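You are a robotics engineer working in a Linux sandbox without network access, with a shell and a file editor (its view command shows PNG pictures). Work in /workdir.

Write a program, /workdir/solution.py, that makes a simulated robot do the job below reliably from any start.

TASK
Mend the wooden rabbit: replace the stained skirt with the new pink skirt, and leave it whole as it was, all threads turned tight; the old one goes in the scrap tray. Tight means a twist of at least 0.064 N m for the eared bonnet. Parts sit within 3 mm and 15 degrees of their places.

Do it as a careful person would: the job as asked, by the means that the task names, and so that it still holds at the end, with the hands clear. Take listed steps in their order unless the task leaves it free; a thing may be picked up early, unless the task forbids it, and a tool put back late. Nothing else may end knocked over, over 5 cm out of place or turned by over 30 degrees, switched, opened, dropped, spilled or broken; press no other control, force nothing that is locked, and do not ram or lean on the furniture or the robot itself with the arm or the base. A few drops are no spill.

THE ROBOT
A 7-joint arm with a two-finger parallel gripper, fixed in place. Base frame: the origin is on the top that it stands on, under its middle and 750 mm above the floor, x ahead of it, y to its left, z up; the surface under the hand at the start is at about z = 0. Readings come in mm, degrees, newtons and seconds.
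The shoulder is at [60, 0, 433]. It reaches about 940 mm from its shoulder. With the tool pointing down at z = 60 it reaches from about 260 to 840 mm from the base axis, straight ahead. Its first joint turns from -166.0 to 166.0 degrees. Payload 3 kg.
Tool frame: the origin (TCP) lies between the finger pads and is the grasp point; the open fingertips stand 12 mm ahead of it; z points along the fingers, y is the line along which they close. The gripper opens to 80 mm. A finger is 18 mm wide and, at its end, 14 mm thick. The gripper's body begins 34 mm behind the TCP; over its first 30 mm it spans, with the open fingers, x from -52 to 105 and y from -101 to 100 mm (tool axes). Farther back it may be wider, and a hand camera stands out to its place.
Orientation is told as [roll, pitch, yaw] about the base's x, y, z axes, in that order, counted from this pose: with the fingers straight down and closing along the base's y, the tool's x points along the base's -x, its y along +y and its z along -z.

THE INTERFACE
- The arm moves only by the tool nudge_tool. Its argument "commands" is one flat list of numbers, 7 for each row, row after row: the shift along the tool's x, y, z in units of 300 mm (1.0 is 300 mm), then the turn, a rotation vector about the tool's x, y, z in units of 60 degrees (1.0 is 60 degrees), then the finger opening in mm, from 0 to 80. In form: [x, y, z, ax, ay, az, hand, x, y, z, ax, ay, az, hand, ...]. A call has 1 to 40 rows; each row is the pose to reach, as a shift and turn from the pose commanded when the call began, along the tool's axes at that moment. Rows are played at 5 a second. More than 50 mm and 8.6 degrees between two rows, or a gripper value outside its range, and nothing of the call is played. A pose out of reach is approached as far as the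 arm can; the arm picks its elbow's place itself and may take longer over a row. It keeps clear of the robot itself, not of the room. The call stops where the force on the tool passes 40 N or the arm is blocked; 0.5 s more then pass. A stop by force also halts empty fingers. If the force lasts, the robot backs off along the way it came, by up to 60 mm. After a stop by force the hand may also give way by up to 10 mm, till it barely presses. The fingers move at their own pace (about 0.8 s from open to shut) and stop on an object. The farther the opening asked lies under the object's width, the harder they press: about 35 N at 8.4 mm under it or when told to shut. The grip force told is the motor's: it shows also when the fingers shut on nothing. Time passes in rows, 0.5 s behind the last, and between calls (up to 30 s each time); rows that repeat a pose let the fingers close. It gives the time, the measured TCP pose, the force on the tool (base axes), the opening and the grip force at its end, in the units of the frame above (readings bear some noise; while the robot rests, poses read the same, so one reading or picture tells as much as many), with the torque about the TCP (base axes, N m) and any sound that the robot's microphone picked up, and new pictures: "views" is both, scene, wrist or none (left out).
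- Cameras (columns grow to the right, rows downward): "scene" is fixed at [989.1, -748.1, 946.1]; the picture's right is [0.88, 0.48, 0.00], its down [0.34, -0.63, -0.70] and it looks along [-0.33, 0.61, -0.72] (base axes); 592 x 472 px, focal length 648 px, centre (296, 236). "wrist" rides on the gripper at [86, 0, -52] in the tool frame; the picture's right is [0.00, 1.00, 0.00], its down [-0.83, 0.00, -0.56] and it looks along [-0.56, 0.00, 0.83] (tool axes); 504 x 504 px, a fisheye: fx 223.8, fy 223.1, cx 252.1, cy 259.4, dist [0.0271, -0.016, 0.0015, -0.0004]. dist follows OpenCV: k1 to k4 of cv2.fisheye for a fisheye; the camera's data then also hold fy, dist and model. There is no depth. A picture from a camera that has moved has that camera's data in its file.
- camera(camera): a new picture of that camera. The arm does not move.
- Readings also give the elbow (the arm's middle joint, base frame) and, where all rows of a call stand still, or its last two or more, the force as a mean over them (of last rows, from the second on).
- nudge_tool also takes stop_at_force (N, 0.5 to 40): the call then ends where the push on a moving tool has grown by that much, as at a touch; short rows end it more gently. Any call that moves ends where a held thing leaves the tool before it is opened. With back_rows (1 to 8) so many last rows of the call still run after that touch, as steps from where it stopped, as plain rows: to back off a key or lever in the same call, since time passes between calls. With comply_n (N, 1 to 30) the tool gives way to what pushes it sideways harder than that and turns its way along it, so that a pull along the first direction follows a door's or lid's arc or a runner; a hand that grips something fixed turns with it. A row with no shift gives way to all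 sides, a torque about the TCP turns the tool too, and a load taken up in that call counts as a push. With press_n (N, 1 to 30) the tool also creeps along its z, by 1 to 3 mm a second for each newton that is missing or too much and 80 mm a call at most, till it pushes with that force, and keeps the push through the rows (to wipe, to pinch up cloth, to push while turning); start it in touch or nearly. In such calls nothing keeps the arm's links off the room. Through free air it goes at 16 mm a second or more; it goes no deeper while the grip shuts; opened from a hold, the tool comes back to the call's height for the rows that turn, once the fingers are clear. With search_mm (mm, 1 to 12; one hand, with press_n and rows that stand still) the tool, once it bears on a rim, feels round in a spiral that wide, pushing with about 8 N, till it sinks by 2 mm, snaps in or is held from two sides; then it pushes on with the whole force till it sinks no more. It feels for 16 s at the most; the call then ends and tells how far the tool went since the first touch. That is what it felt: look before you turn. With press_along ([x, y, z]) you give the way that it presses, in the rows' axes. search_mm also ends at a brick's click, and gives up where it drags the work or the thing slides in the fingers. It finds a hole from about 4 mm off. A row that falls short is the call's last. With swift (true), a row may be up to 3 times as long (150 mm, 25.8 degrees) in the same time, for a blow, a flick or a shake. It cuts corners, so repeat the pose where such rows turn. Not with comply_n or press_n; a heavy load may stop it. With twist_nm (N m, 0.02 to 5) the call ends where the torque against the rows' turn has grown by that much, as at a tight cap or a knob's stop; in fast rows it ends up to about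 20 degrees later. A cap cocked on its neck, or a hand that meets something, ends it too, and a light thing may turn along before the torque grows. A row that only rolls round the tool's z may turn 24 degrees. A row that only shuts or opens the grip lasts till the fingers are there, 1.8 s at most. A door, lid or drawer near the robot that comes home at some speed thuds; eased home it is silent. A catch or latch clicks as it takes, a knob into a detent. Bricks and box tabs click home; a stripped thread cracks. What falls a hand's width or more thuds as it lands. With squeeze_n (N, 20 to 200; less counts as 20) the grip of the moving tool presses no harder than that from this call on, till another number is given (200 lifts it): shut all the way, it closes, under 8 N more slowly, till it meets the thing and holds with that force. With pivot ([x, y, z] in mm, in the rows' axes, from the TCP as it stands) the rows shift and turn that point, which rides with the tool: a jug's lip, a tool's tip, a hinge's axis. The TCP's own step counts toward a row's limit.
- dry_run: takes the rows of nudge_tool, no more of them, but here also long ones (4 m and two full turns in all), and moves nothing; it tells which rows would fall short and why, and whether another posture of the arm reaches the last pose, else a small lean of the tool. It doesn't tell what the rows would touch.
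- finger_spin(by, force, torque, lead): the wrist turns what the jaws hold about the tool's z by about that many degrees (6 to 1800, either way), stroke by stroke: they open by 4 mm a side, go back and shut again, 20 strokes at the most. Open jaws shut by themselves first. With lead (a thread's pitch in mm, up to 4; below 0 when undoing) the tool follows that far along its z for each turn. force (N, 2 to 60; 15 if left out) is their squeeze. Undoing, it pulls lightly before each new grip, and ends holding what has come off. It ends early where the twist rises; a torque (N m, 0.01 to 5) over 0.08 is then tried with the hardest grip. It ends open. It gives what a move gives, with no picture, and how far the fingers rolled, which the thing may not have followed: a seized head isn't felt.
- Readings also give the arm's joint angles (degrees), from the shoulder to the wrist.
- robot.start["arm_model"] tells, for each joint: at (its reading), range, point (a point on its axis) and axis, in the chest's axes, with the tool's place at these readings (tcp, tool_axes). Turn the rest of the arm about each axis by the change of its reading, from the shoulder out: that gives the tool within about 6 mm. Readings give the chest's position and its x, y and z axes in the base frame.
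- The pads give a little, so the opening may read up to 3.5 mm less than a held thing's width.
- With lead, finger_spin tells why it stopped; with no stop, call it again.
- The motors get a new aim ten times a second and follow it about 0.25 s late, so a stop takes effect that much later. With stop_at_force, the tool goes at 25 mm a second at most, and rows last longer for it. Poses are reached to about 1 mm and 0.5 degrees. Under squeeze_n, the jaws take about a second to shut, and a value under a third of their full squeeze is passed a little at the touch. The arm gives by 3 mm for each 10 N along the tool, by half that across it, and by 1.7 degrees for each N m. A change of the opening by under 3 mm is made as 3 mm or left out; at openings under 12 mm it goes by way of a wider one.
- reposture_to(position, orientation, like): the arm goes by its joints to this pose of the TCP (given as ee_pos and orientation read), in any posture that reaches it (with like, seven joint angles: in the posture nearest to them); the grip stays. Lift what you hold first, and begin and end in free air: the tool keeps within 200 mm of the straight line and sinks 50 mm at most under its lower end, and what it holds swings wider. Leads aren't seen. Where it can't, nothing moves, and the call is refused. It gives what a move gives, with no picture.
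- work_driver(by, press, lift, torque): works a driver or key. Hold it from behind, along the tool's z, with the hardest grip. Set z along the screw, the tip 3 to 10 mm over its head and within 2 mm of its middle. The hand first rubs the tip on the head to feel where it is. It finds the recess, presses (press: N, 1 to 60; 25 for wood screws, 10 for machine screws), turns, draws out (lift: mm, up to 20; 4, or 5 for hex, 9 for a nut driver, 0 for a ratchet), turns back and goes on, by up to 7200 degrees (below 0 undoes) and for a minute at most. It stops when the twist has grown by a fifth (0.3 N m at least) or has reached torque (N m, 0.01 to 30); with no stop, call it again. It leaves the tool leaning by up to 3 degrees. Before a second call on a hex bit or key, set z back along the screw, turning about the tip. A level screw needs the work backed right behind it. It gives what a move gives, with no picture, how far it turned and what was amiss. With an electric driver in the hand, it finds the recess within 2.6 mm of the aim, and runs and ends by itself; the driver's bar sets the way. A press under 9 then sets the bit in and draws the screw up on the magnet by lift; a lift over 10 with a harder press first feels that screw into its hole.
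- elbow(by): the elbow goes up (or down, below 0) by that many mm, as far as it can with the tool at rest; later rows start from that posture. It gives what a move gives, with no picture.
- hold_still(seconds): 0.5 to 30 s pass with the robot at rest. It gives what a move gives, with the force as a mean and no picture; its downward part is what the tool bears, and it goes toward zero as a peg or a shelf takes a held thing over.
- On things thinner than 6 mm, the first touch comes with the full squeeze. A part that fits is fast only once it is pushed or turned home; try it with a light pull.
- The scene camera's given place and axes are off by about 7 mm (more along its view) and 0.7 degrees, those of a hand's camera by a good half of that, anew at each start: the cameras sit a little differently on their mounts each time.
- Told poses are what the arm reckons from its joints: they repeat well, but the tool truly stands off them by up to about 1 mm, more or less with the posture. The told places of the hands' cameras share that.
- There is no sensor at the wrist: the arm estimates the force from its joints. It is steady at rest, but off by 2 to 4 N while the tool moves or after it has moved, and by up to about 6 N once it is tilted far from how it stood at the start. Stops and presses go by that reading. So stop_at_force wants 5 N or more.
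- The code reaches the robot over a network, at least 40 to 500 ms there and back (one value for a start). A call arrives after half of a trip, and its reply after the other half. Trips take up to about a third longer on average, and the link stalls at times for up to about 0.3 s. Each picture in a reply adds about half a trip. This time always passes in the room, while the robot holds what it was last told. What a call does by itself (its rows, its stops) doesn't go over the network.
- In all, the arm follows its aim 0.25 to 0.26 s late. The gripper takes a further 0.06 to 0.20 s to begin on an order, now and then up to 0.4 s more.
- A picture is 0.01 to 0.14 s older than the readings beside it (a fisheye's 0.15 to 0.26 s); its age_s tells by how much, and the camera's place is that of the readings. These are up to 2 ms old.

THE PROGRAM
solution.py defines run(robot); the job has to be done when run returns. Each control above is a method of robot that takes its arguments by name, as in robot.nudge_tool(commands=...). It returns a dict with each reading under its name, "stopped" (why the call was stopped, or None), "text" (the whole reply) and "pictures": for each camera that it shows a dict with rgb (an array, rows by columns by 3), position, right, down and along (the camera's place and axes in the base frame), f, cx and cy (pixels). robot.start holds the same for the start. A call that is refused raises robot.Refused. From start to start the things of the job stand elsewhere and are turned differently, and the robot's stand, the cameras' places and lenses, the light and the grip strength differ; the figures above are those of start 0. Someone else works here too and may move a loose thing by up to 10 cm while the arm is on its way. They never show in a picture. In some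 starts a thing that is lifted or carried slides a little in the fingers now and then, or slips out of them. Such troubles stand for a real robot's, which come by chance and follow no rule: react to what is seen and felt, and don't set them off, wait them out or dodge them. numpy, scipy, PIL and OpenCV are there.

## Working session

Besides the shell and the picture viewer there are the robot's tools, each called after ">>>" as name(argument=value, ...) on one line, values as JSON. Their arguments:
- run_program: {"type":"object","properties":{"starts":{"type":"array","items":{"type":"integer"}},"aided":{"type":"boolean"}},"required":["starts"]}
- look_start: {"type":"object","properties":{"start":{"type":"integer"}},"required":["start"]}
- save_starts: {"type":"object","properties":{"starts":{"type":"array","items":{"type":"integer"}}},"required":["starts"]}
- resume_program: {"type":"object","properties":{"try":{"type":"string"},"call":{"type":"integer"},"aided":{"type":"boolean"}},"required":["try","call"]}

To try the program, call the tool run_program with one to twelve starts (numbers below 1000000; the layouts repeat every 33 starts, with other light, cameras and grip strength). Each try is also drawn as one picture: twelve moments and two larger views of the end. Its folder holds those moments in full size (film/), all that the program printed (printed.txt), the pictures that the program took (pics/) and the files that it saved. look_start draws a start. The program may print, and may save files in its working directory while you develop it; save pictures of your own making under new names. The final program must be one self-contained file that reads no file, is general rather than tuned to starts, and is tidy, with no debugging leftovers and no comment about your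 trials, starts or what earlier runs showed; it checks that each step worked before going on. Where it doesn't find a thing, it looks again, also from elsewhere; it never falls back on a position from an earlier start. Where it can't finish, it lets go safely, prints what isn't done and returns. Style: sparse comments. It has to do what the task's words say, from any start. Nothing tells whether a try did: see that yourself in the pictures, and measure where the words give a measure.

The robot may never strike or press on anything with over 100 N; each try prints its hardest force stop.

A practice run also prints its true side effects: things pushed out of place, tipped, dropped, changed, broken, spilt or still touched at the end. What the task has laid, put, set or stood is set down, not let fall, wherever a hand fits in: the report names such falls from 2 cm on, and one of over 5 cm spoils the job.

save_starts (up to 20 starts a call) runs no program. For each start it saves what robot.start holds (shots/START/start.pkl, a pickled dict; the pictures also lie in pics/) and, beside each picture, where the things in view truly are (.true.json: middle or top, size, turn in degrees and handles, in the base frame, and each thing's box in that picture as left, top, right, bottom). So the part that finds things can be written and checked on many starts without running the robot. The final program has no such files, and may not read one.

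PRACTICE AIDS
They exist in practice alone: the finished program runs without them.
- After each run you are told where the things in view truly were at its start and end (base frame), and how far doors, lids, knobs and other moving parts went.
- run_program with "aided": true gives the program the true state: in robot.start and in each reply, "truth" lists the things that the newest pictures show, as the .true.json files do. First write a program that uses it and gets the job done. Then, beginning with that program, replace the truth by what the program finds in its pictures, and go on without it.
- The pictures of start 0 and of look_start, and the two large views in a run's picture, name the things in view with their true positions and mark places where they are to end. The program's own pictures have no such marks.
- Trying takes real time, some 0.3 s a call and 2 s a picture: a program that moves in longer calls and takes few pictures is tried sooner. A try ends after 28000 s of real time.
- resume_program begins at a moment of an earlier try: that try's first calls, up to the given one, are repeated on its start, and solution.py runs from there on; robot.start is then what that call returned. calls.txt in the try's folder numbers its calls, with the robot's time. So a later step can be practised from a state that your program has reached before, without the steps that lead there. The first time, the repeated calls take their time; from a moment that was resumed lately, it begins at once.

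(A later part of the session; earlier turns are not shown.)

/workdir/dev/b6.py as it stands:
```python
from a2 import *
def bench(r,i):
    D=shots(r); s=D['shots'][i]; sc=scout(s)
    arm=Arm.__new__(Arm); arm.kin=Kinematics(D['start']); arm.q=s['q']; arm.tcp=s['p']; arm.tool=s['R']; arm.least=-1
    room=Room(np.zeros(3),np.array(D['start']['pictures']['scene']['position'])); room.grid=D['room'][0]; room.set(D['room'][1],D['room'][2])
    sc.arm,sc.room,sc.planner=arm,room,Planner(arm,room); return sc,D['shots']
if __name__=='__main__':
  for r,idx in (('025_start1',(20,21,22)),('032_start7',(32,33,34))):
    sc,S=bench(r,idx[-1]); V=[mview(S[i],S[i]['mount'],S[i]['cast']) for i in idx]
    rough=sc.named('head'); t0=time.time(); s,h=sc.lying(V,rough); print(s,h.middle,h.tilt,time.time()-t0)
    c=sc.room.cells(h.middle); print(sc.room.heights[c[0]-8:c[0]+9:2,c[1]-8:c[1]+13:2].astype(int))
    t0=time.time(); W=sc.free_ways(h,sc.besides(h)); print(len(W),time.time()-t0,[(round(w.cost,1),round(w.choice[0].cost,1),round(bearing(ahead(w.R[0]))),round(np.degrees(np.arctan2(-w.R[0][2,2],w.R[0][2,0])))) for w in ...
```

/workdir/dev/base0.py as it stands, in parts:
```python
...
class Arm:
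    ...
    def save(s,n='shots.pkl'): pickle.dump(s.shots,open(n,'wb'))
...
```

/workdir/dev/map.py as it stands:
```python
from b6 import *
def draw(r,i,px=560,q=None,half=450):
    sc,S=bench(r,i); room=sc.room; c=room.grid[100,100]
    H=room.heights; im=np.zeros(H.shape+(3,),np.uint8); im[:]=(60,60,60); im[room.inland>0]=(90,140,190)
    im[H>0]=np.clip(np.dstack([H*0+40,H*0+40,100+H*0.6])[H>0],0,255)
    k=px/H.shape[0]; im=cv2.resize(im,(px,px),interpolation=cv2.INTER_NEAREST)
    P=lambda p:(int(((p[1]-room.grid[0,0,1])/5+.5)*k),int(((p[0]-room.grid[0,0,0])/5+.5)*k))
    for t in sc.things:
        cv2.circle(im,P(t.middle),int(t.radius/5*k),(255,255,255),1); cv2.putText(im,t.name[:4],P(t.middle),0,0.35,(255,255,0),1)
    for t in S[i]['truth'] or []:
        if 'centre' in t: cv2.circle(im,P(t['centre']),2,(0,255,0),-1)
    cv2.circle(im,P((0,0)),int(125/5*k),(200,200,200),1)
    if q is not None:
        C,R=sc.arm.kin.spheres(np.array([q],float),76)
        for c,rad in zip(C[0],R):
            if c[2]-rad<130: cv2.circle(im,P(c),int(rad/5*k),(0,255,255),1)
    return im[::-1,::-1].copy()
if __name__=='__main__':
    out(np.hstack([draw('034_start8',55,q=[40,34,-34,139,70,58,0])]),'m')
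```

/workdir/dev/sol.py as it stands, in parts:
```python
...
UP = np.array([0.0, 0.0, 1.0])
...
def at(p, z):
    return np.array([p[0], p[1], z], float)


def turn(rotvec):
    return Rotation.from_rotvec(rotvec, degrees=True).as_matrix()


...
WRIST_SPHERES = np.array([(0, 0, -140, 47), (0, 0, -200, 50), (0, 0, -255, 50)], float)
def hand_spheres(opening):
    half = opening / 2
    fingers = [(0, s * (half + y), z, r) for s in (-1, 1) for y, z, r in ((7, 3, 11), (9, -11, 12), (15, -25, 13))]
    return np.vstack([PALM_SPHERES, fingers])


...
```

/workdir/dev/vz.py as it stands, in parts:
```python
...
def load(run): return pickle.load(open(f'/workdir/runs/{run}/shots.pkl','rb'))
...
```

>>> run_program(starts=[216,217,218,219,220,221,222,223,224,225], aided=false)

```text
start 216: the program ran to its end; ended at 1159 s after 647 calls; force stops 0; side effects: none; picture: runs/054_start216/film.png
truly, at the start (base frame, mm): rabbit stand middle [401.0, 31.0, 86.0], turned 14.0 degrees; pink skirt middle [284.0, 27.0, 25.0], turned -55.0 degrees; blue bodice middle [402.0, 27.0, 91.0], turned 14.0 degrees; ruff collar middle [401.0, 31.0, 115.0], turned 14.0 degrees; wooden rabbit head middle [402.0, 27.0, 140.0], turned 14.0 degrees; eared bonnet middle [401.0, 31.0, 194.0], turned 14.0 degrees; stained skirt middle [401.0, 31.0, 47.0], turned 14.0 degrees; scrap tray top [575.0, -10.0, 4.0], turned 0.0 degrees; scrap tray middle [575.0, -10.0, 11.0], turned 0.0 degrees; ball of yarn middle [451.0, 202.0, 49.0], turned -173.0 degrees
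truly, at the end (base frame, mm): rabbit stand middle [402.0, 31.0, 86.0], turned 4.0 degrees; pink skirt middle [402.0, 31.0, 47.0], turned -90.0 degrees; blue bodice middle [402.0, 27.0, 91.0], turned 4.0 degrees; ruff collar middle [402.0, 31.0, 115.0], turned 4.0 degrees; wooden rabbit head middle [403.0, 27.0, 140.0], turned 4.0 degrees; eared bonnet middle [402.0, 31.0, 194.0], turned 4.0 degrees; stained skirt middle [564.0, -26.0, 29.0], turned -67.0 degrees; scrap tray top [575.0, -10.0, 4.0], turned 0.0 degrees; ball of yarn middle [517.0, 270.0, 104.0], turned -160.0 degrees; ball of yarn middle [451.0, 202.0, 49.0], turned -173.0 degrees; scrap tray middle [575.0, -10.0, 11.0], turned 0.0 degrees; ball of yarn middle [603.0, 223.0, 55.0], turned 9.0 degrees; wicker basket middle [520.0, 260.0, 43.0], turned -172.0 degrees; ball of yarn middle [436.0, 313.0, 53.0], turned 20.0 degrees; ball of yarn middle [587.0, 330.0, 48.0], turned 176.0 degrees; doll ear middle [287.0, 381.0, 224.0], turned to 0.1 degrees (shut -60.0, open 60.0)
truly, parts that move: doll ear turns from -60 (shut) to 60 (open) degrees: 0.1 at the start, 0.1 to 0.1 on the way, 0.1 at the end; doll ear turns from -60 (shut) to 60 (open) degrees: 0.1 at the start, 0.1 to 0.1 on the way, 0.1 at the end; far doll arm turns from -40 (shut) to 170 (open) degrees: 0 at the start, 0 to 0 on the way, 0 at the end; doll ear turns from -60 (shut) to 60 (open) degrees: 0.1 at the start, 0.1 to 0.1 on the way, 0.1 at the end; doll leg turns from -12 (shut) to 85 (open) degrees: -0.1 at the start, -0.1 to -0.1 on the way, -0.1 at the end
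Setback: the part slipped in the fingers.

start 217: the program ran to its end; ended at 1299 s after 584 calls; force stops 0; side effects: none; picture: runs/054_start217/film.png
truly, at the start (base frame, mm): rabbit stand middle [672.0, -12.0, 86.0], turned 98.0 degrees; pink skirt middle [653.0, -220.0, 25.0], turned -164.0 degrees; blue bodice middle [676.0, -12.0, 91.0], turned 98.0 degrees; ruff collar middle [672.0, -12.0, 115.0], turned 98.0 degrees; wooden rabbit head middle [676.0, -12.0, 140.0], turned 98.0 degrees; eared bonnet middle [672.0, -12.0, 194.0], turned 98.0 degrees; stained skirt middle [672.0, -12.0, 47.0], turned 98.0 degrees; scrap tray top [660.0, 125.0, 4.0], turned 90.0 degrees; doll ear middle [269.0, -163.0, 224.0], turned to 0.1 degrees (shut -60.0, open 60.0); doll ear middle [195.0, -161.0, 224.0], turned to 0.1 degrees (shut -60.0, open 60.0); far doll arm middle [297.0, -209.0, 67.0], turned to 0.0 degrees (shut -40.0, open 170.0); felt rabbit doll middle [230.0, -211.0, 106.0], turned -90.0 degrees; lace roll middle [335.0, -299.0, 18.0], turned -90.0 degrees; grey ribbon roll middle [310.0, -285.0, 20.0], turned -90.0 degrees; pink ribbon roll middle [351.0, -336.0, 19.0], turned -90.0 degrees; doll skirt middle [227.0, -235.0, 50.0], its own corners [[177.0, -216.0, 6.0], [168.0, -348.0, 36.0], [268.0, -344.0, 33.0], [278.0, -169.0, 11.0]], 49% lying open
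truly, at the end (base frame, mm): rabbit stand middle [676.0, -7.0, 86.0], turned 78.0 degrees; pink skirt middle [676.0, -7.0, 47.0], turned -18.0 degrees; blue bodice middle [679.0, -7.0, 91.0], turned 77.0 degrees; ruff collar middle [675.0, -6.0, 115.0], turned 74.0 degrees; wooden rabbit head middle [679.0, -7.0, 140.0], turned 75.0 degrees; eared bonnet middle [676.0, -7.0, 194.0], turned 77.0 degrees; stained skirt middle [646.0, 135.0, 29.0], turned -48.0 degrees; scrap tray top [660.0, 125.0, 4.0], turned 90.0 degrees; ball of yarn middle [448.0, 1.0, 49.0], turned -83.0 degrees; doll ear middle [269.0, -163.0, 224.0], turned to 0.1 degrees (shut -60.0, open 60.0); ball of yarn middle [379.0, 67.0, 104.0], turned -70.0 degrees; ball of yarn middle [337.0, -14.0, 53.0], turned 110.0 degrees; scrap tray middle [660.0, 125.0, 11.0], turned 90.0 degrees; wicker basket middle [390.0, 70.0, 43.0], turned -82.0 degrees; far doll arm middle [297.0, -209.0, 67.0], turned to 0.0 degrees (shut -40.0, open 170.0); ball of yarn middle [427.0, 153.0, 55.0], turned 99.0 degrees
truly, parts that move: doll ear turns from -60 (shut) to 60 (open) degrees: 0.1 at the start, 0.1 to 0.1 on the way, 0.1 at the end; doll ear turns from -60 (shut) to 60 (open) degrees: 0.1 at the start, 0.1 to 0.1 on the way, 0.1 at the end; far doll arm turns from -40 (shut) to 170 (open) degrees: 0 at the start, 0 to 0 on the way, 0 at the end; doll ear turns from -60 (shut) to 60 (open) degrees: 0.1 at the start, 0.1 to 0.1 on the way, 0.1 at the end; doll leg turns from -12 (shut) to 85 (open) degrees: -0.1 at the start, -0.1 to -0.1 on the way, -0.1 at the end

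start 218: the program ran to its end; ended at 1071 s after 585 calls; force stops 0; side effects: none; picture: runs/054_start218/film.png
truly, at the start (base frame, mm): rabbit stand middle [635.0, -21.0, 86.0], turned 110.0 degrees; pink skirt middle [607.0, -201.0, 25.0], turned 37.0 degrees; blue bodice middle [639.0, -19.0, 91.0], turned 110.0 degrees; ruff collar middle [635.0, -21.0, 115.0], turned 110.0 degrees; wooden rabbit head middle [639.0, -19.0, 140.0], turned 110.0 degrees; eared bonnet middle [635.0, -21.0, 194.0], turned 110.0 degrees; stained skirt middle [635.0, -21.0, 47.0], turned 110.0 degrees; scrap tray top [660.0, 125.0, 4.0], turned 90.0 degrees; ball of yarn middle [379.0, 67.0, 104.0], turned -70.0 degrees; ball of yarn middle [448.0, 1.0, 49.0], turned -83.0 degrees; ball of yarn middle [427.0, 153.0, 55.0], turned 99.0 degrees; wicker basket middle [390.0, 70.0, 43.0], turned -82.0 degrees; ball of yarn middle [337.0, -14.0, 53.0], turned 110.0 degrees; doll ear middle [269.0, -163.0, 224.0], turned to 0.1 degrees (shut -60.0, open 60.0); ball of yarn middle [320.0, 137.0, 48.0], turned -94.0 degrees; scrap tray middle [660.0, 125.0, 11.0], turned 90.0 degrees
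truly, at the end (base frame, mm): rabbit stand middle [634.0, -17.0, 86.0], turned 105.0 degrees; pink skirt middle [634.0, -16.0, 47.0], turned 45.0 degrees; blue bodice middle [638.0, -16.0, 91.0], turned 104.0 degrees; ruff collar middle [634.0, -17.0, 115.0], turned 105.0 degrees; wooden rabbit head middle [637.0, -15.0, 140.0], turned 103.0 degrees; eared bonnet middle [634.0, -17.0, 194.0], turned 104.0 degrees; stained skirt middle [650.0, 115.0, 29.0], turned 25.0 degrees; scrap tray top [660.0, 125.0, 4.0], turned 90.0 degrees; ball of yarn middle [379.0, 67.0, 104.0], turned -70.0 degrees; ball of yarn middle [427.0, 153.0, 55.0], turned 99.0 degrees; ball of yarn middle [448.0, 1.0, 49.0], turned -83.0 degrees; scrap tray middle [660.0, 125.0, 11.0], turned 90.0 degrees; wicker basket middle [390.0, 70.0, 43.0], turned -82.0 degrees; ball of yarn middle [337.0, -14.0, 53.0], turned 110.0 degrees; ball of yarn middle [320.0, 137.0, 48.0], turned -94.0 degrees; doll ear middle [269.0, -163.0, 224.0], turned to 0.1 degrees (shut -60.0, open 60.0)
truly, parts that move: doll ear turns from -60 (shut) to 60 (open) degrees: 0.1 at the start, 0.1 to 0.1 on the way, 0.1 at the end; doll ear turns from -60 (shut) to 60 (open) degrees: 0.1 at the start, 0.1 to 0.1 on the way, 0.1 at the end; doll ear turns from -60 (shut) to 60 (open) degrees: 0.1 at the start, 0.1 to 0.1 on the way, 0.1 at the end; far doll arm turns from -40 (shut) to 170 (open) degrees: 0 at the start, 0 to 0 on the way, 0 at the end; doll leg turns from -12 (shut) to 85 (open) degrees: -0.1 at the start, -0.1 to -0.1 on the way, -0.1 at the end

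start 219: the program ran to its end; ended at 1404 s after 743 calls; force stops 0; side effects: none; picture: runs/054_start219/film.png
truly, at the start (base frame, mm): rabbit stand middle [647.0, -124.0, 86.0], turned 141.0 degrees; pink skirt middle [583.0, -266.0, 25.0], turned 94.0 degrees; blue bodice middle [650.0, -121.0, 91.0], turned 141.0 degrees; ruff collar middle [647.0, -124.0, 115.0], turned 141.0 degrees; wooden rabbit head middle [650.0, -121.0, 140.0], turned 141.0 degrees; eared bonnet middle [647.0, -124.0, 194.0], turned 141.0 degrees; stained skirt middle [647.0, -124.0, 47.0], turned 141.0 degrees; scrap tray top [660.0, 125.0, 4.0], turned 90.0 degrees; ball of yarn middle [427.0, 153.0, 55.0], turned 99.0 degrees; ball of yarn middle [379.0, 67.0, 104.0], turned -70.0 degrees; ball of yarn middle [320.0, 137.0, 48.0], turned -94.0 degrees; wicker basket middle [390.0, 70.0, 43.0], turned -82.0 degrees; ball of yarn middle [448.0, 1.0, 49.0], turned -83.0 degrees; scrap tray middle [660.0, 125.0, 11.0], turned 90.0 degrees; ball of yarn middle [337.0, -14.0, 53.0], turned 110.0 degrees
truly, at the end (base frame, mm): rabbit stand middle [648.0, -123.0, 86.0], turned 130.0 degrees; pink skirt middle [649.0, -124.0, 47.0], turned -138.0 degrees; blue bodice middle [652.0, -121.0, 91.0], turned 130.0 degrees; ruff collar middle [649.0, -124.0, 115.0], turned 130.0 degrees; wooden rabbit head middle [652.0, -121.0, 140.0], turned 130.0 degrees; eared bonnet middle [648.0, -123.0, 194.0], turned 131.0 degrees; stained skirt middle [643.0, 141.0, 29.0], turned -153.0 degrees; scrap tray top [660.0, 125.0, 4.0], turned 90.0 degrees; scrap tray middle [660.0, 125.0, 11.0], turned 90.0 degrees; ball of yarn middle [457.0, 10.0, 47.0], turned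 -87.0 degrees; ball of yarn middle [389.0, 79.0, 97.0], turned -71.0 degrees; ball of yarn middle [434.0, 161.0, 54.0], turned 106.0 degrees; wicker basket middle [390.0, 76.0, 43.0], turned -81.0 degrees; ball of yarn middle [339.0, -9.0, 53.0], turned 111.0 degrees; doll ear middle [269.0, -163.0, 224.0], turned to 0.1 degrees (shut -60.0, open 60.0)
truly, parts that move: doll ear turns from -60 (shut) to 60 (open) degrees: 0.1 at the start, 0.1 to 0.1 on the way, 0.1 at the end; doll ear turns from -60 (shut) to 60 (open) degrees: 0.1 at the start, 0.1 to 0.1 on the way, 0.1 at the end; doll ear turns from -60 (shut) to 60 (open) degrees: 0.1 at the start, 0.1 to 0.1 on the way, 0.1 at the end; far doll arm turns from -40 (shut) to 170 (open) degrees: 0 at the start, 0 to 0 on the way, 0 at the end; doll leg turns from -12 (shut) to 85 (open) degrees: -0.1 at the start, -0.1 to -0.1 on the way, -0.1 at the end
Setback: the part slipped in the fingers.
Setback: the part slipped in the fingers.
Setback: the part slipped in the fingers.

start 220: the program ran to its end; ended at 1121 s after 587 calls; force stops 0; side effects: none; picture: runs/054_start220/film.png
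truly, at the start (base frame, mm): rabbit stand middle [666.0, -183.0, 86.0], turned 96.0 degrees; pink skirt middle [734.0, -20.0, 25.0], turned -17.0 degrees; blue bodice middle [669.0, -183.0, 91.0], turned 96.0 degrees; ruff collar middle [666.0, -183.0, 115.0], turned 96.0 degrees; wooden rabbit head middle [669.0, -183.0, 140.0], turned 96.0 degrees; eared bonnet middle [666.0, -183.0, 194.0], turned 96.0 degrees; stained skirt middle [666.0, -183.0, 47.0], turned 96.0 degrees; scrap tray top [660.0, 125.0, 4.0], turned 90.0 degrees; doll ear middle [269.0, -163.0, 224.0], turned to 0.1 degrees (shut -60.0, open 60.0); ball of yarn middle [379.0, 67.0, 104.0], turned -70.0 degrees; ball of yarn middle [448.0, 1.0, 49.0], turned -83.0 degrees; ball of yarn middle [337.0, -14.0, 53.0], turned 110.0 degrees; doll ear middle [195.0, -161.0, 224.0], turned to 0.1 degrees (shut -60.0, open 60.0); wicker basket middle [390.0, 70.0, 43.0], turned -82.0 degrees; ball of yarn middle [427.0, 153.0, 55.0], turned 99.0 degrees; ball of yarn middle [320.0, 137.0, 48.0], turned -94.0 degrees
truly, at the end (base frame, mm): rabbit stand middle [666.0, -185.0, 86.0], turned 87.0 degrees; pink skirt middle [665.0, -185.0, 47.0], turned -22.0 degrees; blue bodice middle [669.0, -185.0, 91.0], turned 87.0 degrees; ruff collar middle [665.0, -185.0, 115.0], turned 87.0 degrees; wooden rabbit head middle [669.0, -185.0, 140.0], turned 88.0 degrees; eared bonnet middle [666.0, -185.0, 194.0], turned 87.0 degrees; stained skirt middle [657.0, 123.0, 29.0], turned 53.0 degrees; scrap tray top [660.0, 125.0, 4.0], turned 90.0 degrees; doll ear middle [269.0, -163.0, 224.0], turned to 0.1 degrees (shut -60.0, open 60.0); pink ribbon roll middle [351.0, -336.0, 19.0], turned -90.0 degrees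; far doll arm middle [297.0, -209.0, 67.0], turned to 0.0 degrees (shut -40.0, open 170.0); lace roll middle [335.0, -299.0, 18.0], turned -90.0 degrees; grey ribbon roll middle [310.0, -285.0, 20.0], turned -90.0 degrees; ball of yarn middle [448.0, 1.0, 49.0], turned -83.0 degrees; doll ear middle [195.0, -161.0, 224.0], turned to 0.1 degrees (shut -60.0, open 60.0); felt rabbit doll middle [230.0, -211.0, 106.0], turned -90.0 degrees
truly, parts that move: doll ear turns from -60 (shut) to 60 (open) degrees: 0.1 at the start, 0.1 to 0.1 on the way, 0.1 at the end; doll ear turns from -60 (shut) to 60 (open) degrees: 0.1 at the start, 0.1 to 0.1 on the way, 0.1 at the end; doll ear turns from -60 (shut) to 60 (open) degrees: 0.1 at the start, 0.1 to 0.1 on the way, 0.1 at the end; far doll arm turns from -40 (shut) to 170 (open) degrees: 0 at the start, 0 to 0 on the way, 0 at the end; doll leg turns from -12 (shut) to 85 (open) degrees: -0.1 at the start, -0.1 to -0.1 on the way, -0.1 at the end
Setback: the stained skirt is not where it was.

start 221: the program ran to its end; ended at 1073 s after 571 calls; force stops 0; side effects: none; picture: runs/054_start221/film.png
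truly, at the start (base frame, mm): rabbit stand middle [642.0, -32.0, 86.0], turned 65.0 degrees; pink skirt middle [479.0, -175.0, 25.0], turned -80.0 degrees; blue bodice middle [645.0, -33.0, 91.0], turned 65.0 degrees; ruff collar middle [642.0, -32.0, 115.0], turned 65.0 degrees; wooden rabbit head middle [645.0, -33.0, 140.0], turned 65.0 degrees; eared bonnet middle [642.0, -32.0, 194.0], turned 65.0 degrees; stained skirt middle [642.0, -32.0, 47.0], turned 65.0 degrees; scrap tray top [660.0, 125.0, 4.0], turned 90.0 degrees; doll ear middle [269.0, -163.0, 224.0], turned to 0.1 degrees (shut -60.0, open 60.0); doll ear middle [195.0, -161.0, 224.0], turned to 0.1 degrees (shut -60.0, open 60.0); felt rabbit doll middle [230.0, -211.0, 106.0], turned -90.0 degrees; far doll arm middle [297.0, -209.0, 67.0], turned to 0.0 degrees (shut -40.0, open 170.0); doll skirt middle [227.0, -235.0, 50.0], its own corners [[177.0, -216.0, 6.0], [168.0, -348.0, 36.0], [268.0, -344.0, 33.0], [278.0, -169.0, 11.0]], 49% lying open; near doll arm middle [165.0, -205.0, 67.0], turned to 0.0 degrees (shut -40.0, open 170.0); grey ribbon roll middle [310.0, -285.0, 20.0], turned -90.0 degrees; lace roll middle [335.0, -299.0, 18.0], turned -90.0 degrees
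truly, at the end (base frame, mm): rabbit stand middle [643.0, -32.0, 86.0], turned 55.0 degrees; pink skirt middle [643.0, -33.0, 47.0], turned -102.0 degrees; blue bodice middle [647.0, -34.0, 91.0], turned 55.0 degrees; ruff collar middle [643.0, -32.0, 115.0], turned 55.0 degrees; wooden rabbit head middle [646.0, -34.0, 140.0], turned 54.0 degrees; eared bonnet middle [643.0, -32.0, 194.0], turned 55.0 degrees; stained skirt middle [657.0, 122.0, 29.0], turned -11.0 degrees; scrap tray top [660.0, 125.0, 4.0], turned 90.0 degrees; ball of yarn middle [448.0, 1.0, 49.0], turned -83.0 degrees; ball of yarn middle [379.0, 67.0, 104.0], turned -70.0 degrees; scrap tray middle [660.0, 125.0, 11.0], turned 90.0 degrees; doll ear middle [269.0, -163.0, 224.0], turned to 0.1 degrees (shut -60.0, open 60.0); ball of yarn middle [427.0, 153.0, 55.0], turned 99.0 degrees; wicker basket middle [390.0, 70.0, 43.0], turned -82.0 degrees; ball of yarn middle [337.0, -14.0, 53.0], turned 110.0 degrees
truly, parts that move: doll ear turns from -60 (shut) to 60 (open) degrees: 0.1 at the start, 0.1 to 0.1 on the way, 0.1 at the end; doll ear turns from -60 (shut) to 60 (open) degrees: 0.1 at the start, 0.1 to 0.1 on the way, 0.1 at the end; far doll arm turns from -40 (shut) to 170 (open) degrees: 0 at the start, 0 to 0 on the way, 0 at the end; near doll arm turns from -40 (shut) to 170 (open) degrees: 0 at the start, 0 to 0 on the way, 0 at the end; doll ear turns from -60 (shut) to 60 (open) degrees: 0.1 at the start, 0.1 to 0.1 on the way, 0.1 at the end; doll leg turns from -12 (shut) to 85 (open) degrees: -0.1 at the start, -0.1 to -0.1 on the way, -0.1 at the end
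Setback: the stained skirt is not where it was.

start 222: the program ran to its end; ended at 1239 s after 546 calls; force stops 0; side effects: none; picture: runs/054_start222/film.png
truly, at the start (base frame, mm): rabbit stand middle [695.0, -29.0, 86.0], turned 63.0 degrees; pink skirt middle [647.0, -194.0, 25.0], turned -170.0 degrees; blue bodice middle [698.0, -31.0, 91.0], turned 63.0 degrees; ruff collar middle [695.0, -29.0, 115.0], turned 63.0 degrees; wooden rabbit head middle [698.0, -31.0, 140.0], turned 63.0 degrees; eared bonnet middle [695.0, -29.0, 194.0], turned 63.0 degrees; stained skirt middle [695.0, -29.0, 47.0], turned 63.0 degrees; scrap tray top [660.0, 125.0, 4.0], turned 90.0 degrees; doll ear middle [269.0, -163.0, 224.0], turned to 0.1 degrees (shut -60.0, open 60.0); doll ear middle [195.0, -161.0, 224.0], turned to 0.1 degrees (shut -60.0, open 60.0); far doll arm middle [297.0, -209.0, 67.0], turned to 0.0 degrees (shut -40.0, open 170.0); felt rabbit doll middle [230.0, -211.0, 106.0], turned -90.0 degrees; ball of yarn middle [337.0, -14.0, 53.0], turned 110.0 degrees; ball of yarn middle [379.0, 67.0, 104.0], turned -70.0 degrees; ball of yarn middle [448.0, 1.0, 49.0], turned -83.0 degrees; lace roll middle [335.0, -299.0, 18.0], turned -90.0 degrees
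truly, at the end (base frame, mm): rabbit stand middle [694.0, -28.0, 86.0], turned 62.0 degrees; pink skirt middle [695.0, -28.0, 47.0], turned -139.0 degrees; blue bodice middle [698.0, -30.0, 91.0], turned 62.0 degrees; ruff collar middle [695.0, -28.0, 115.0], turned 81.0 degrees; wooden rabbit head middle [698.0, -30.0, 140.0], turned 59.0 degrees; eared bonnet middle [694.0, -28.0, 194.0], turned 62.0 degrees; stained skirt middle [646.0, 115.0, 29.0], turned 69.0 degrees; scrap tray top [660.0, 125.0, 4.0], turned 90.0 degrees; doll ear middle [269.0, -163.0, 224.0], turned to 0.1 degrees (shut -60.0, open 60.0); ball of yarn middle [448.0, 1.0, 49.0], turned -83.0 degrees; ball of yarn middle [379.0, 67.0, 104.0], turned -70.0 degrees; far doll arm middle [297.0, -209.0, 67.0], turned to 0.0 degrees (shut -40.0, open 170.0); ball of yarn middle [337.0, -14.0, 53.0], turned 110.0 degrees; scrap tray middle [660.0, 125.0, 11.0], turned 90.0 degrees; doll ear middle [195.0, -161.0, 224.0], turned to 0.1 degrees (shut -60.0, open 60.0); wicker basket middle [390.0, 70.0, 43.0], turned -82.0 degrees
truly, parts that move: doll ear turns from -60 (shut) to 60 (open) degrees: 0.1 at the start, 0.1 to 0.1 on the way, 0.1 at the end; doll ear turns from -60 (shut) to 60 (open) degrees: 0.1 at the start, 0.1 to 0.1 on the way, 0.1 at the end; far doll arm turns from -40 (shut) to 170 (open) degrees: 0 at the start, 0 to 0 on the way, 0 at the end; doll ear turns from -60 (shut) to 60 (open) degrees: 0.1 at the start, 0.1 to 0.1 on the way, 0.1 at the end; doll leg turns from -12 (shut) to 85 (open) degrees: -0.1 at the start, -0.1 to -0.1 on the way, -0.1 at the end

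start 223: the program ran to its end; ended at 941 s after 523 calls; force stops 0; side effects: none; picture: runs/054_start223/film.png
truly, at the start (base frame, mm): rabbit stand middle [715.0, -108.0, 86.0], turned 69.0 degrees; pink skirt middle [539.0, -170.0, 25.0], turned -39.0 degrees; blue bodice middle [718.0, -110.0, 91.0], turned 69.0 degrees; ruff collar middle [715.0, -108.0, 115.0], turned 69.0 degrees; wooden rabbit head middle [718.0, -110.0, 140.0], turned 69.0 degrees; eared bonnet middle [715.0, -108.0, 194.0], turned 69.0 degrees; stained skirt middle [715.0, -108.0, 47.0], turned 69.0 degrees; scrap tray top [660.0, 125.0, 4.0], turned 90.0 degrees; doll ear middle [269.0, -163.0, 224.0], turned to 0.1 degrees (shut -60.0, open 60.0); doll ear middle [195.0, -161.0, 224.0], turned to 0.1 degrees (shut -60.0, open 60.0); far doll arm middle [297.0, -209.0, 67.0], turned to 0.0 degrees (shut -40.0, open 170.0); felt rabbit doll middle [230.0, -211.0, 106.0], turned -90.0 degrees; pink ribbon roll middle [351.0, -336.0, 19.0], turned -90.0 degrees; lace roll middle [335.0, -299.0, 18.0], turned -90.0 degrees; grey ribbon roll middle [310.0, -285.0, 20.0], turned -90.0 degrees; doll skirt middle [227.0, -235.0, 50.0], its own corners [[177.0, -216.0, 6.0], [168.0, -348.0, 36.0], [268.0, -344.0, 33.0], [278.0, -169.0, 11.0]], 49% lying open
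truly, at the end (base frame, mm): rabbit stand middle [718.0, -111.0, 86.0], turned 54.0 degrees; pink skirt middle [718.0, -111.0, 47.0], turned -73.0 degrees; blue bodice middle [721.0, -113.0, 91.0], turned 54.0 degrees; ruff collar middle [718.0, -110.0, 115.0], turned 51.0 degrees; wooden rabbit head middle [720.0, -112.0, 140.0], turned 52.0 degrees; eared bonnet middle [718.0, -111.0, 194.0], turned 52.0 degrees; stained skirt middle [646.0, 115.0, 29.0], turned 24.0 degrees; scrap tray top [660.0, 125.0, 4.0], turned 90.0 degrees; scrap tray middle [660.0, 125.0, 11.0], turned 90.0 degrees; ball of yarn middle [448.0, 1.0, 49.0], turned -83.0 degrees; ball of yarn middle [379.0, 67.0, 104.0], turned -70.0 degrees; ball of yarn middle [427.0, 153.0, 55.0], turned 99.0 degrees; wicker basket middle [390.0, 70.0, 43.0], turned -82.0 degrees
truly, parts that move: doll ear turns from -60 (shut) to 60 (open) degrees: 0.1 at the start, 0.1 to 0.1 on the way, 0.1 at the end; doll ear turns from -60 (shut) to 60 (open) degrees: 0.1 at the start, 0.1 to 0.1 on the way, 0.1 at the end; far doll arm turns from -40 (shut) to 170 (open) degrees: 0 at the start, 0 to 0 on the way, 0 at the end; doll ear turns from -60 (shut) to 60 (open) degrees: 0.1 at the start, 0.1 to 0.1 on the way, 0.1 at the end; doll leg turns from -12 (shut) to 85 (open) degrees: -0.1 at the start, -0.1 to -0.1 on the way, -0.1 at the end

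start 224: the program ran to its end; ended at 1044 s after 554 calls; force stops 0; side effects: none; picture: runs/054_start224/film.png
truly, at the start (base frame, mm): rabbit stand middle [659.0, -102.0, 86.0], turned 97.0 degrees; pink skirt middle [630.0, -285.0, 25.0], turned 110.0 degrees; blue bodice middle [663.0, -101.0, 91.0], turned 97.0 degrees; ruff collar middle [659.0, -102.0, 115.0], turned 97.0 degrees; wooden rabbit head middle [663.0, -101.0, 140.0], turned 97.0 degrees; eared bonnet middle [659.0, -102.0, 194.0], turned 97.0 degrees; stained skirt middle [659.0, -102.0, 47.0], turned 97.0 degrees; scrap tray top [660.0, 125.0, 4.0], turned 90.0 degrees; ball of yarn middle [379.0, 67.0, 104.0], turned -70.0 degrees; ball of yarn middle [427.0, 153.0, 55.0], turned 99.0 degrees; ball of yarn middle [320.0, 137.0, 48.0], turned -94.0 degrees; wicker basket middle [390.0, 70.0, 43.0], turned -82.0 degrees; ball of yarn middle [448.0, 1.0, 49.0], turned -83.0 degrees; ball of yarn middle [337.0, -14.0, 53.0], turned 110.0 degrees; scrap tray middle [660.0, 125.0, 11.0], turned 90.0 degrees
truly, at the end (base frame, mm): rabbit stand middle [660.0, -100.0, 86.0], turned 93.0 degrees; pink skirt middle [660.0, -101.0, 47.0], turned 72.0 degrees; blue bodice middle [663.0, -100.0, 91.0], turned 92.0 degrees; ruff collar middle [660.0, -101.0, 115.0], turned 94.0 degrees; wooden rabbit head middle [664.0, -101.0, 140.0], turned 93.0 degrees; eared bonnet middle [660.0, -100.0, 194.0], turned 93.0 degrees; stained skirt middle [642.0, 137.0, 29.0], turned 163.0 degrees; scrap tray top [660.0, 125.0, 4.0], turned 90.0 degrees; doll ear middle [269.0, -163.0, 224.0], turned to 0.1 degrees (shut -60.0, open 60.0); ball of yarn middle [448.0, 1.0,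 49.0], turned -83.0 degrees; far doll arm middle [297.0, -209.0, 67.0], turned to 0.0 degrees (shut -40.0, open 170.0)
truly, parts that move: doll ear turns from -60 (shut) to 60 (open) degrees: 0.1 at the start, 0.1 to 0.1 on the way, 0.1 at the end; doll ear turns from -60 (shut) to 60 (open) degrees: 0.1 at the start, 0.1 to 0.1 on the way, 0.1 at the end; doll ear turns from -60 (shut) to 60 (open) degrees: 0.1 at the start, 0.1 to 0.1 on the way, 0.1 at the end; far doll arm turns from -40 (shut) to 170 (open) degrees: 0 at the start, 0 to 0 on the way, 0 at the end; doll leg turns from -12 (shut) to 85 (open) degrees: -0.1 at the start, -0.1 to -0.1 on the way, -0.1 at the end

start 225: the program ran to its end; ended at 1036 s after 585 calls; force stops 0; side effects: none; picture: runs/054_start225/film.png
truly, at the start (base frame, mm): rabbit stand middle [668.0, -120.0, 86.0], turned 128.0 degrees; pink skirt middle [536.0, -194.0, 25.0], turned 79.0 degrees; blue bodice middle [671.0, -118.0, 91.0], turned 128.0 degrees; ruff collar middle [668.0, -120.0, 115.0], turned 128.0 degrees; wooden rabbit head middle [671.0, -118.0, 140.0], turned 128.0 degrees; eared bonnet middle [668.0, -120.0, 194.0], turned 128.0 degrees; stained skirt middle [668.0, -120.0, 47.0], turned 128.0 degrees; scrap tray top [660.0, 125.0, 4.0], turned 90.0 degrees; doll ear middle [269.0, -163.0, 224.0], turned to 0.1 degrees (shut -60.0, open 60.0); ball of yarn middle [379.0, 67.0, 104.0], turned -70.0 degrees; ball of yarn middle [448.0, 1.0, 49.0], turned -83.0 degrees; doll ear middle [195.0, -161.0, 224.0], turned to 0.1 degrees (shut -60.0, open 60.0); ball of yarn middle [337.0, -14.0, 53.0], turned 110.0 degrees; far doll arm middle [297.0, -209.0, 67.0], turned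 to 0.0 degrees (shut -40.0, open 170.0); wicker basket middle [390.0, 70.0, 43.0], turned -82.0 degrees; felt rabbit doll middle [230.0, -211.0, 106.0], turned -90.0 degrees
truly, at the end (base frame, mm): rabbit stand middle [668.0, -121.0, 86.0], turned 118.0 degrees; pink skirt middle [668.0, -121.0, 47.0], turned -160.0 degrees; blue bodice middle [672.0, -119.0, 91.0], turned 118.0 degrees; ruff collar middle [668.0, -121.0, 115.0], turned 119.0 degrees; wooden rabbit head middle [671.0, -119.0, 140.0], turned 118.0 degrees; eared bonnet middle [668.0, -121.0, 194.0], turned 117.0 degrees; stained skirt middle [657.0, 128.0, 29.0], turned -167.0 degrees; scrap tray top [660.0, 125.0, 4.0], turned 90.0 degrees; doll ear middle [269.0, -163.0, 224.0], turned to 0.1 degrees (shut -60.0, open 60.0); ball of yarn middle [448.0, 1.0, 49.0], turned -83.0 degrees; ball of yarn middle [379.0, 67.0, 104.0], turned -70.0 degrees; ball of yarn middle [337.0, -14.0, 53.0], turned 110.0 degrees; doll ear middle [195.0, -161.0, 224.0], turned to 0.1 degrees (shut -60.0, open 60.0); wicker basket middle [390.0, 70.0, 43.0], turned -82.0 degrees; felt rabbit doll middle [230.0, -211.0, 106.0], turned -90.0 degrees; ball of yarn middle [427.0, 153.0, 55.0], turned 99.0 degrees
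truly, parts that move: doll ear turns from -60 (shut) to 60 (open) degrees: 0.1 at the start, 0.1 to 0.1 on the way, 0.1 at the end; doll ear turns from -60 (shut) to 60 (open) degrees: 0.1 at the start, 0.1 to 0.1 on the way, 0.1 at the end; far doll arm turns from -40 (shut) to 170 (open) degrees: 0 at the start, 0 to 0 on the way, 0 at the end; doll ear turns from -60 (shut) to 60 (open) degrees: 0.1 at the start, 0.1 to 0.1 on the way, 0.1 at the end; doll leg turns from -12 (shut) to 85 (open) degrees: -0.1 at the start, -0.1 to -0.1 on the way, -0.1 at the end
Setback: the stained skirt is not where it was.
```

View /workdir/runs/054_start219/film.png

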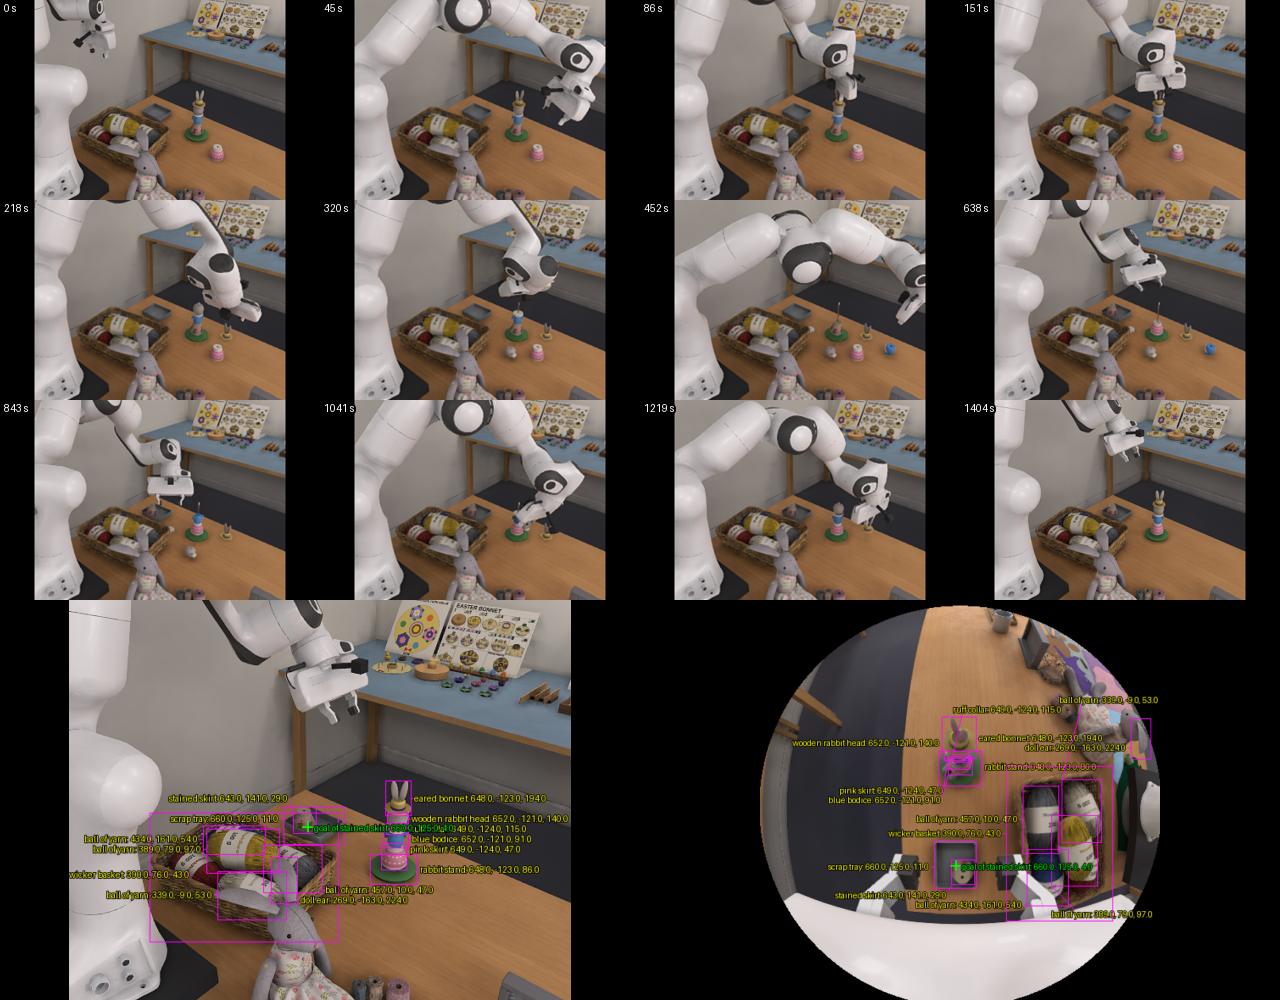

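```bash
cd /workdir; cp solution.py /tmp/solution_054.py; cp -r src /tmp/src_054; ls runs/054_start219/film; cat runs/054_start219/printed.txt; python - <<'E'
import json,glob
r='runs/054_start219'
cams=[l.split() for l in open(r+'/calls.txt') if 'camera' in l]
fa=sorted(glob.glob(r+'/pics/*.json'))[2:]
print(' '.join(f"{f.split('/')[-1][:3]}@{float(c[1]):.0f}" for c,f in zip(cams,fa)))
E
```

```text
00_0s.png
01_45s.png
02_86s.png
03_151s.png
04_218s.png
05_320s.png
06_452s.png
07_638s.png
08_843s.png
09_1041s.png
10_1219s.png
11_1404s.png
Setback: the part slipped in the fingers.
Setback: the part slipped in the fingers.
Setback: the part slipped in the fingers.
001@0 004@5 008@9 012@14 015@18 019@23 022@27 026@30 030@46 035@52 038@55 043@65 048@70 095@154 098@158 104@165 119@195 129@210 132@214 137@219 141@225 144@228 150@240 154@246 163@260 175@288 185@307 190@316 195@322 203@337 215@364 224@381 230@388 234@393 243@410 259@441 262@444 265@448 269@453 273@460 277@465 280@468 287@493 291@498 300@520 308@534 312@539 322@552 327@560 331@566 340@578 350@601 355@611 374@650 378@656 386@668 397@690 405@705 410@714 414@717 417@722 421@729 424@732 428@739 434@763 438@768 446@781 461@806 465@811 485@846 489@851 497@864 508@889 512@898 530@927 534@933 546@954 549@960 552@964 555@971 559@977 563@982 568@988 573@1003 577@1009 585@1021 596@1049 606@1067 609@1073 612@1076 615@1082 620@1089 623@1091 626@1094 632@1104 636@1110 644@1122 654@1146 658@1152 676@1181 680@1187 683@1191 686@1196 691@1205 695@1210 704@1222 712@1242 716@1247 754@1332 758@1338 762@1344 765@1348 772@1362 776@1368 789@1389 793@1395 797@1400 800@1404
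```

```bash
cd /workdir; python - <<'E'
import glob,cv2,numpy as np
fs=sorted(glob.glob('runs/054_start219/film/*.png'))
ims=[cv2.imread(f).astype(float) for f in fs]
print(ims[0].shape)
h,w=ims[0].shape[:2]
for f,a,b in zip(fs[1:],ims,ims[1:]):
    print(f.split('/')[-1], np.abs(a-b)[int(h*.57):int(h*.72),int(w*.24):int(w*.42)].mean().round(1))
from PIL import Image, ImageDraw
ids=[386,397,405,410,417,424,434,438,446]
im=Image.new('RGB',(420*3,420*3))
for k,i in enumerate(ids):
    p=Image.open(f'runs/054_start219/pics/{i}_wrist.png').convert('RGB').resize((420,420)); ImageDraw.Draw(p).text((5,5),str(i),fill='yellow'); im.paste(p,(420*(k%3),420*(k//3)))
im.save('view/m.png')
E
```

```text
(400, 640, 3)
01_45s.png 9.3
02_86s.png 2.0
03_151s.png 0.8
04_218s.png 2.4
05_320s.png 1.3
06_452s.png 2.1
07_638s.png 2.4
08_843s.png 0.7
09_1041s.png 13.3
10_1219s.png 2.5
11_1404s.png 8.8
```

```bash
cd /workdir; python - <<'E'
from PIL import Image, ImageDraw
ids=[485,489,497,508,512,530,534,546,555,573,577,585]
im=Image.new('RGB',(380*4,380*3))
for k,i in enumerate(ids):
    p=Image.open(f'runs/054_start219/pics/{i}_wrist.png').convert('RGB').resize((380,380)); ImageDraw.Draw(p).text((5,5),str(i),fill='yellow'); im.paste(p,(380*(k%4),380*(k//4)))
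im.save('view/m.png')
E
awk '$2>843 && $2<1045' runs/054_start219/calls.txt | awk '{printf "%s:%s ", $2, substr($4,1,3)}'
```

```text
843.3:rep 844.3:nud 845.4:hol 845.5:cam 846.4:nud 850.2:nud 851.3:hol 851.4:cam 852.3:nud 855.1:nud 856.1:nud 857.7:nud 860.9:nud 862.9:nud 863.9:hol 864.0:cam 869.1:nud 870.2:rep 875.6:nud 876.6:rep 881.2:nud 882.3:rep 886.9:nud 888.0:rep 889.1:hol 889.2:cam 893.3:nud 896.7:nud 897.8:hol 897.8:cam 898.9:nud 900.2:nud 901.0:nud 902.2:nud 905.0:nud 905.8:nud 908.1:nud 910.0:nud 911.2:nud 912.2:nud 916.5:nud 917.3:nud 918.5:nud 922.1:rep 924.9:rep 925.7:nud 926.8:hol 926.9:cam 927.8:nud 931.4:nud 932.5:hol 932.6:cam 933.5:nud 936.3:nud 937.3:nud 938.9:nud 941.5:nud 943.1:hol 944.5:nud 951.1:nud 952.8:rep 953.9:hol 954.0:cam 958.6:rep 959.7:hol 959.8:cam 962.9:rep 963.9:hol 964.0:cam 969.9:rep 970.9:hol 971.0:cam 973.9:rep 976.1:rep 977.1:hol 977.2:cam 978.9:rep 980.6:rep 981.7:hol 981.8:cam 985.0:rep 986.9:rep 988.0:hol 988.0:cam 998.2:rep 1001.1:rep 1002.1:nud 1003.2:hol 1003.3:cam 1004.2:nud 1007.6:nud 1008.7:hol 1008.8:cam 1009.9:nud 1012.8:nud 1013.8:nud 1015.2:nud 1018.0:nud 1020.0:nud 1021.0:hol 1021.1:cam 1031.3:nud 1032.3:rep 1035.9:nud 1036.9:rep 1041.2:nud 1042.2:rep 
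```

View /workdir/view/m.png

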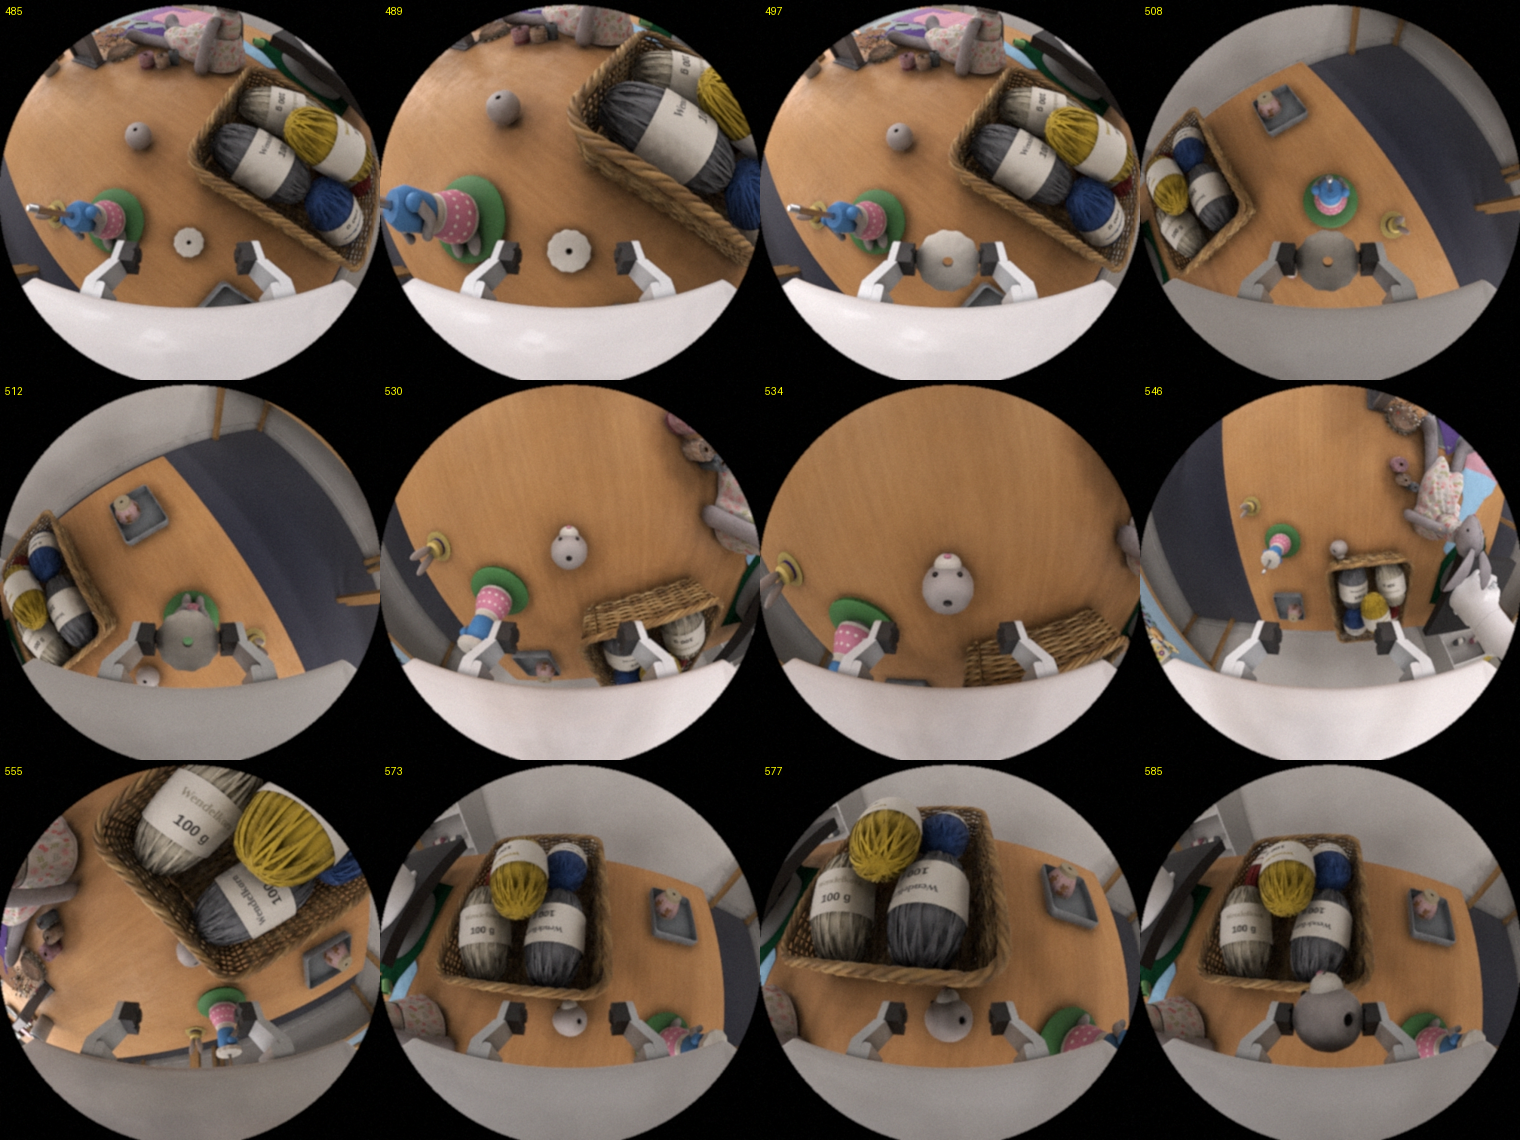

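```bash
cd /workdir/dev; python - <<'E'
from map import *
import json
def boxd(C):
    c=np.array([390,70,42.5]); Rb=turn(-82*UP); d=np.abs((C-c)@Rb)-np.array([170,122.5,42.5])
    return np.linalg.norm(np.maximum(d,0),axis=-1)+np.minimum(d.max(-1),0)
for i,zs in ((489,(18,)),(534,(40,22)),(577,(22,))):
    c=json.load(open(f'../runs/054_start219/pics/{i}_wrist.json'))
    right,down,along=(np.array(c[k]) for k in('right','down','along'))
    Rc=np.array([[0,1,0],[-0.83,0,-0.56],[-0.56,0,0.83]]); Rw=np.array([right,down,along])
    R=Rw.T@Rc; tcp=np.array(c['position'])-R@np.array([86,0,-52])
    print(i,tcp.round(),'z',R[:,2].round(2),'x',R[:,0].round(2))
    for z in zs:
        hand=np.vstack([hand_spheres(70),WRIST_SPHERES]); C=at(tcp,z)+hand[:,:3]@R.T
        g=boxd(C)-hand[:,3]
        for k in np.argsort(g)[:3]: print('  z',z,'gap',g[k].round(1),hand[k],C[k].round())
E
cd ..; python - <<'E'
from PIL import Image
a=[Image.open(f'runs/054_start219/film/{n}.png').convert('RGB') for n in ('08_843s','09_1041s')]
im=Image.new('RGB',(1280,400)); im.paste(a[0],(0,0)); im.paste(a[1],(640,0)); im.save('view/m.png')
E
```

```text
489 [595. -12.  63.] z [-0.55 -0.45 -0.71] x [-0.55 -0.44  0.71]
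  z 18 gap 34.7 [ 0. 42.  3. 11.] [567.  19.  16.]
  z 18 gap 36.0 [  0.  82. -54.  24.] [573.  76.  56.]
  z 18 gap 41.2 [  0.  44. -11.  12.] [573.  27.  26.]
534 [ 517. -176.   70.] z [ 0. -0. -1.] x [-0.17 -0.99  0.  ]
  z 40 gap 36.3 [-41.   0. -57.  17.] [ 524. -135.   97.]
  z 40 gap 42.2 [  0.  82. -54.  24.] [ 436. -161.   94.]
  z 40 gap 43.4 [-41.   0. -76.  17.] [ 524. -135.  116.]
  z 22 gap 34.9 [-41.   0. -57.  17.] [ 524. -135.   79.]
  z 22 gap 36.5 [-41.   0. -76.  17.] [ 524. -135.   98.]
  z 22 gap 38.7 [ -5.  82. -88.  27.] [ 437. -156.  110.]
577 [ 492. -107.   74.] z [-0.18  0.82 -0.55] x [-0.11  0.54  0.84]
  z 22 gap 3.1 [ 0. 42.  3. 11.] [532. -96.  20.]
  z 22 gap 9.0 [  0. -42.   3.  11.] [ 450. -113.   20.]
  z 22 gap 13.6 [  0.  44. -11.  12.] [ 537. -107.   28.]
```

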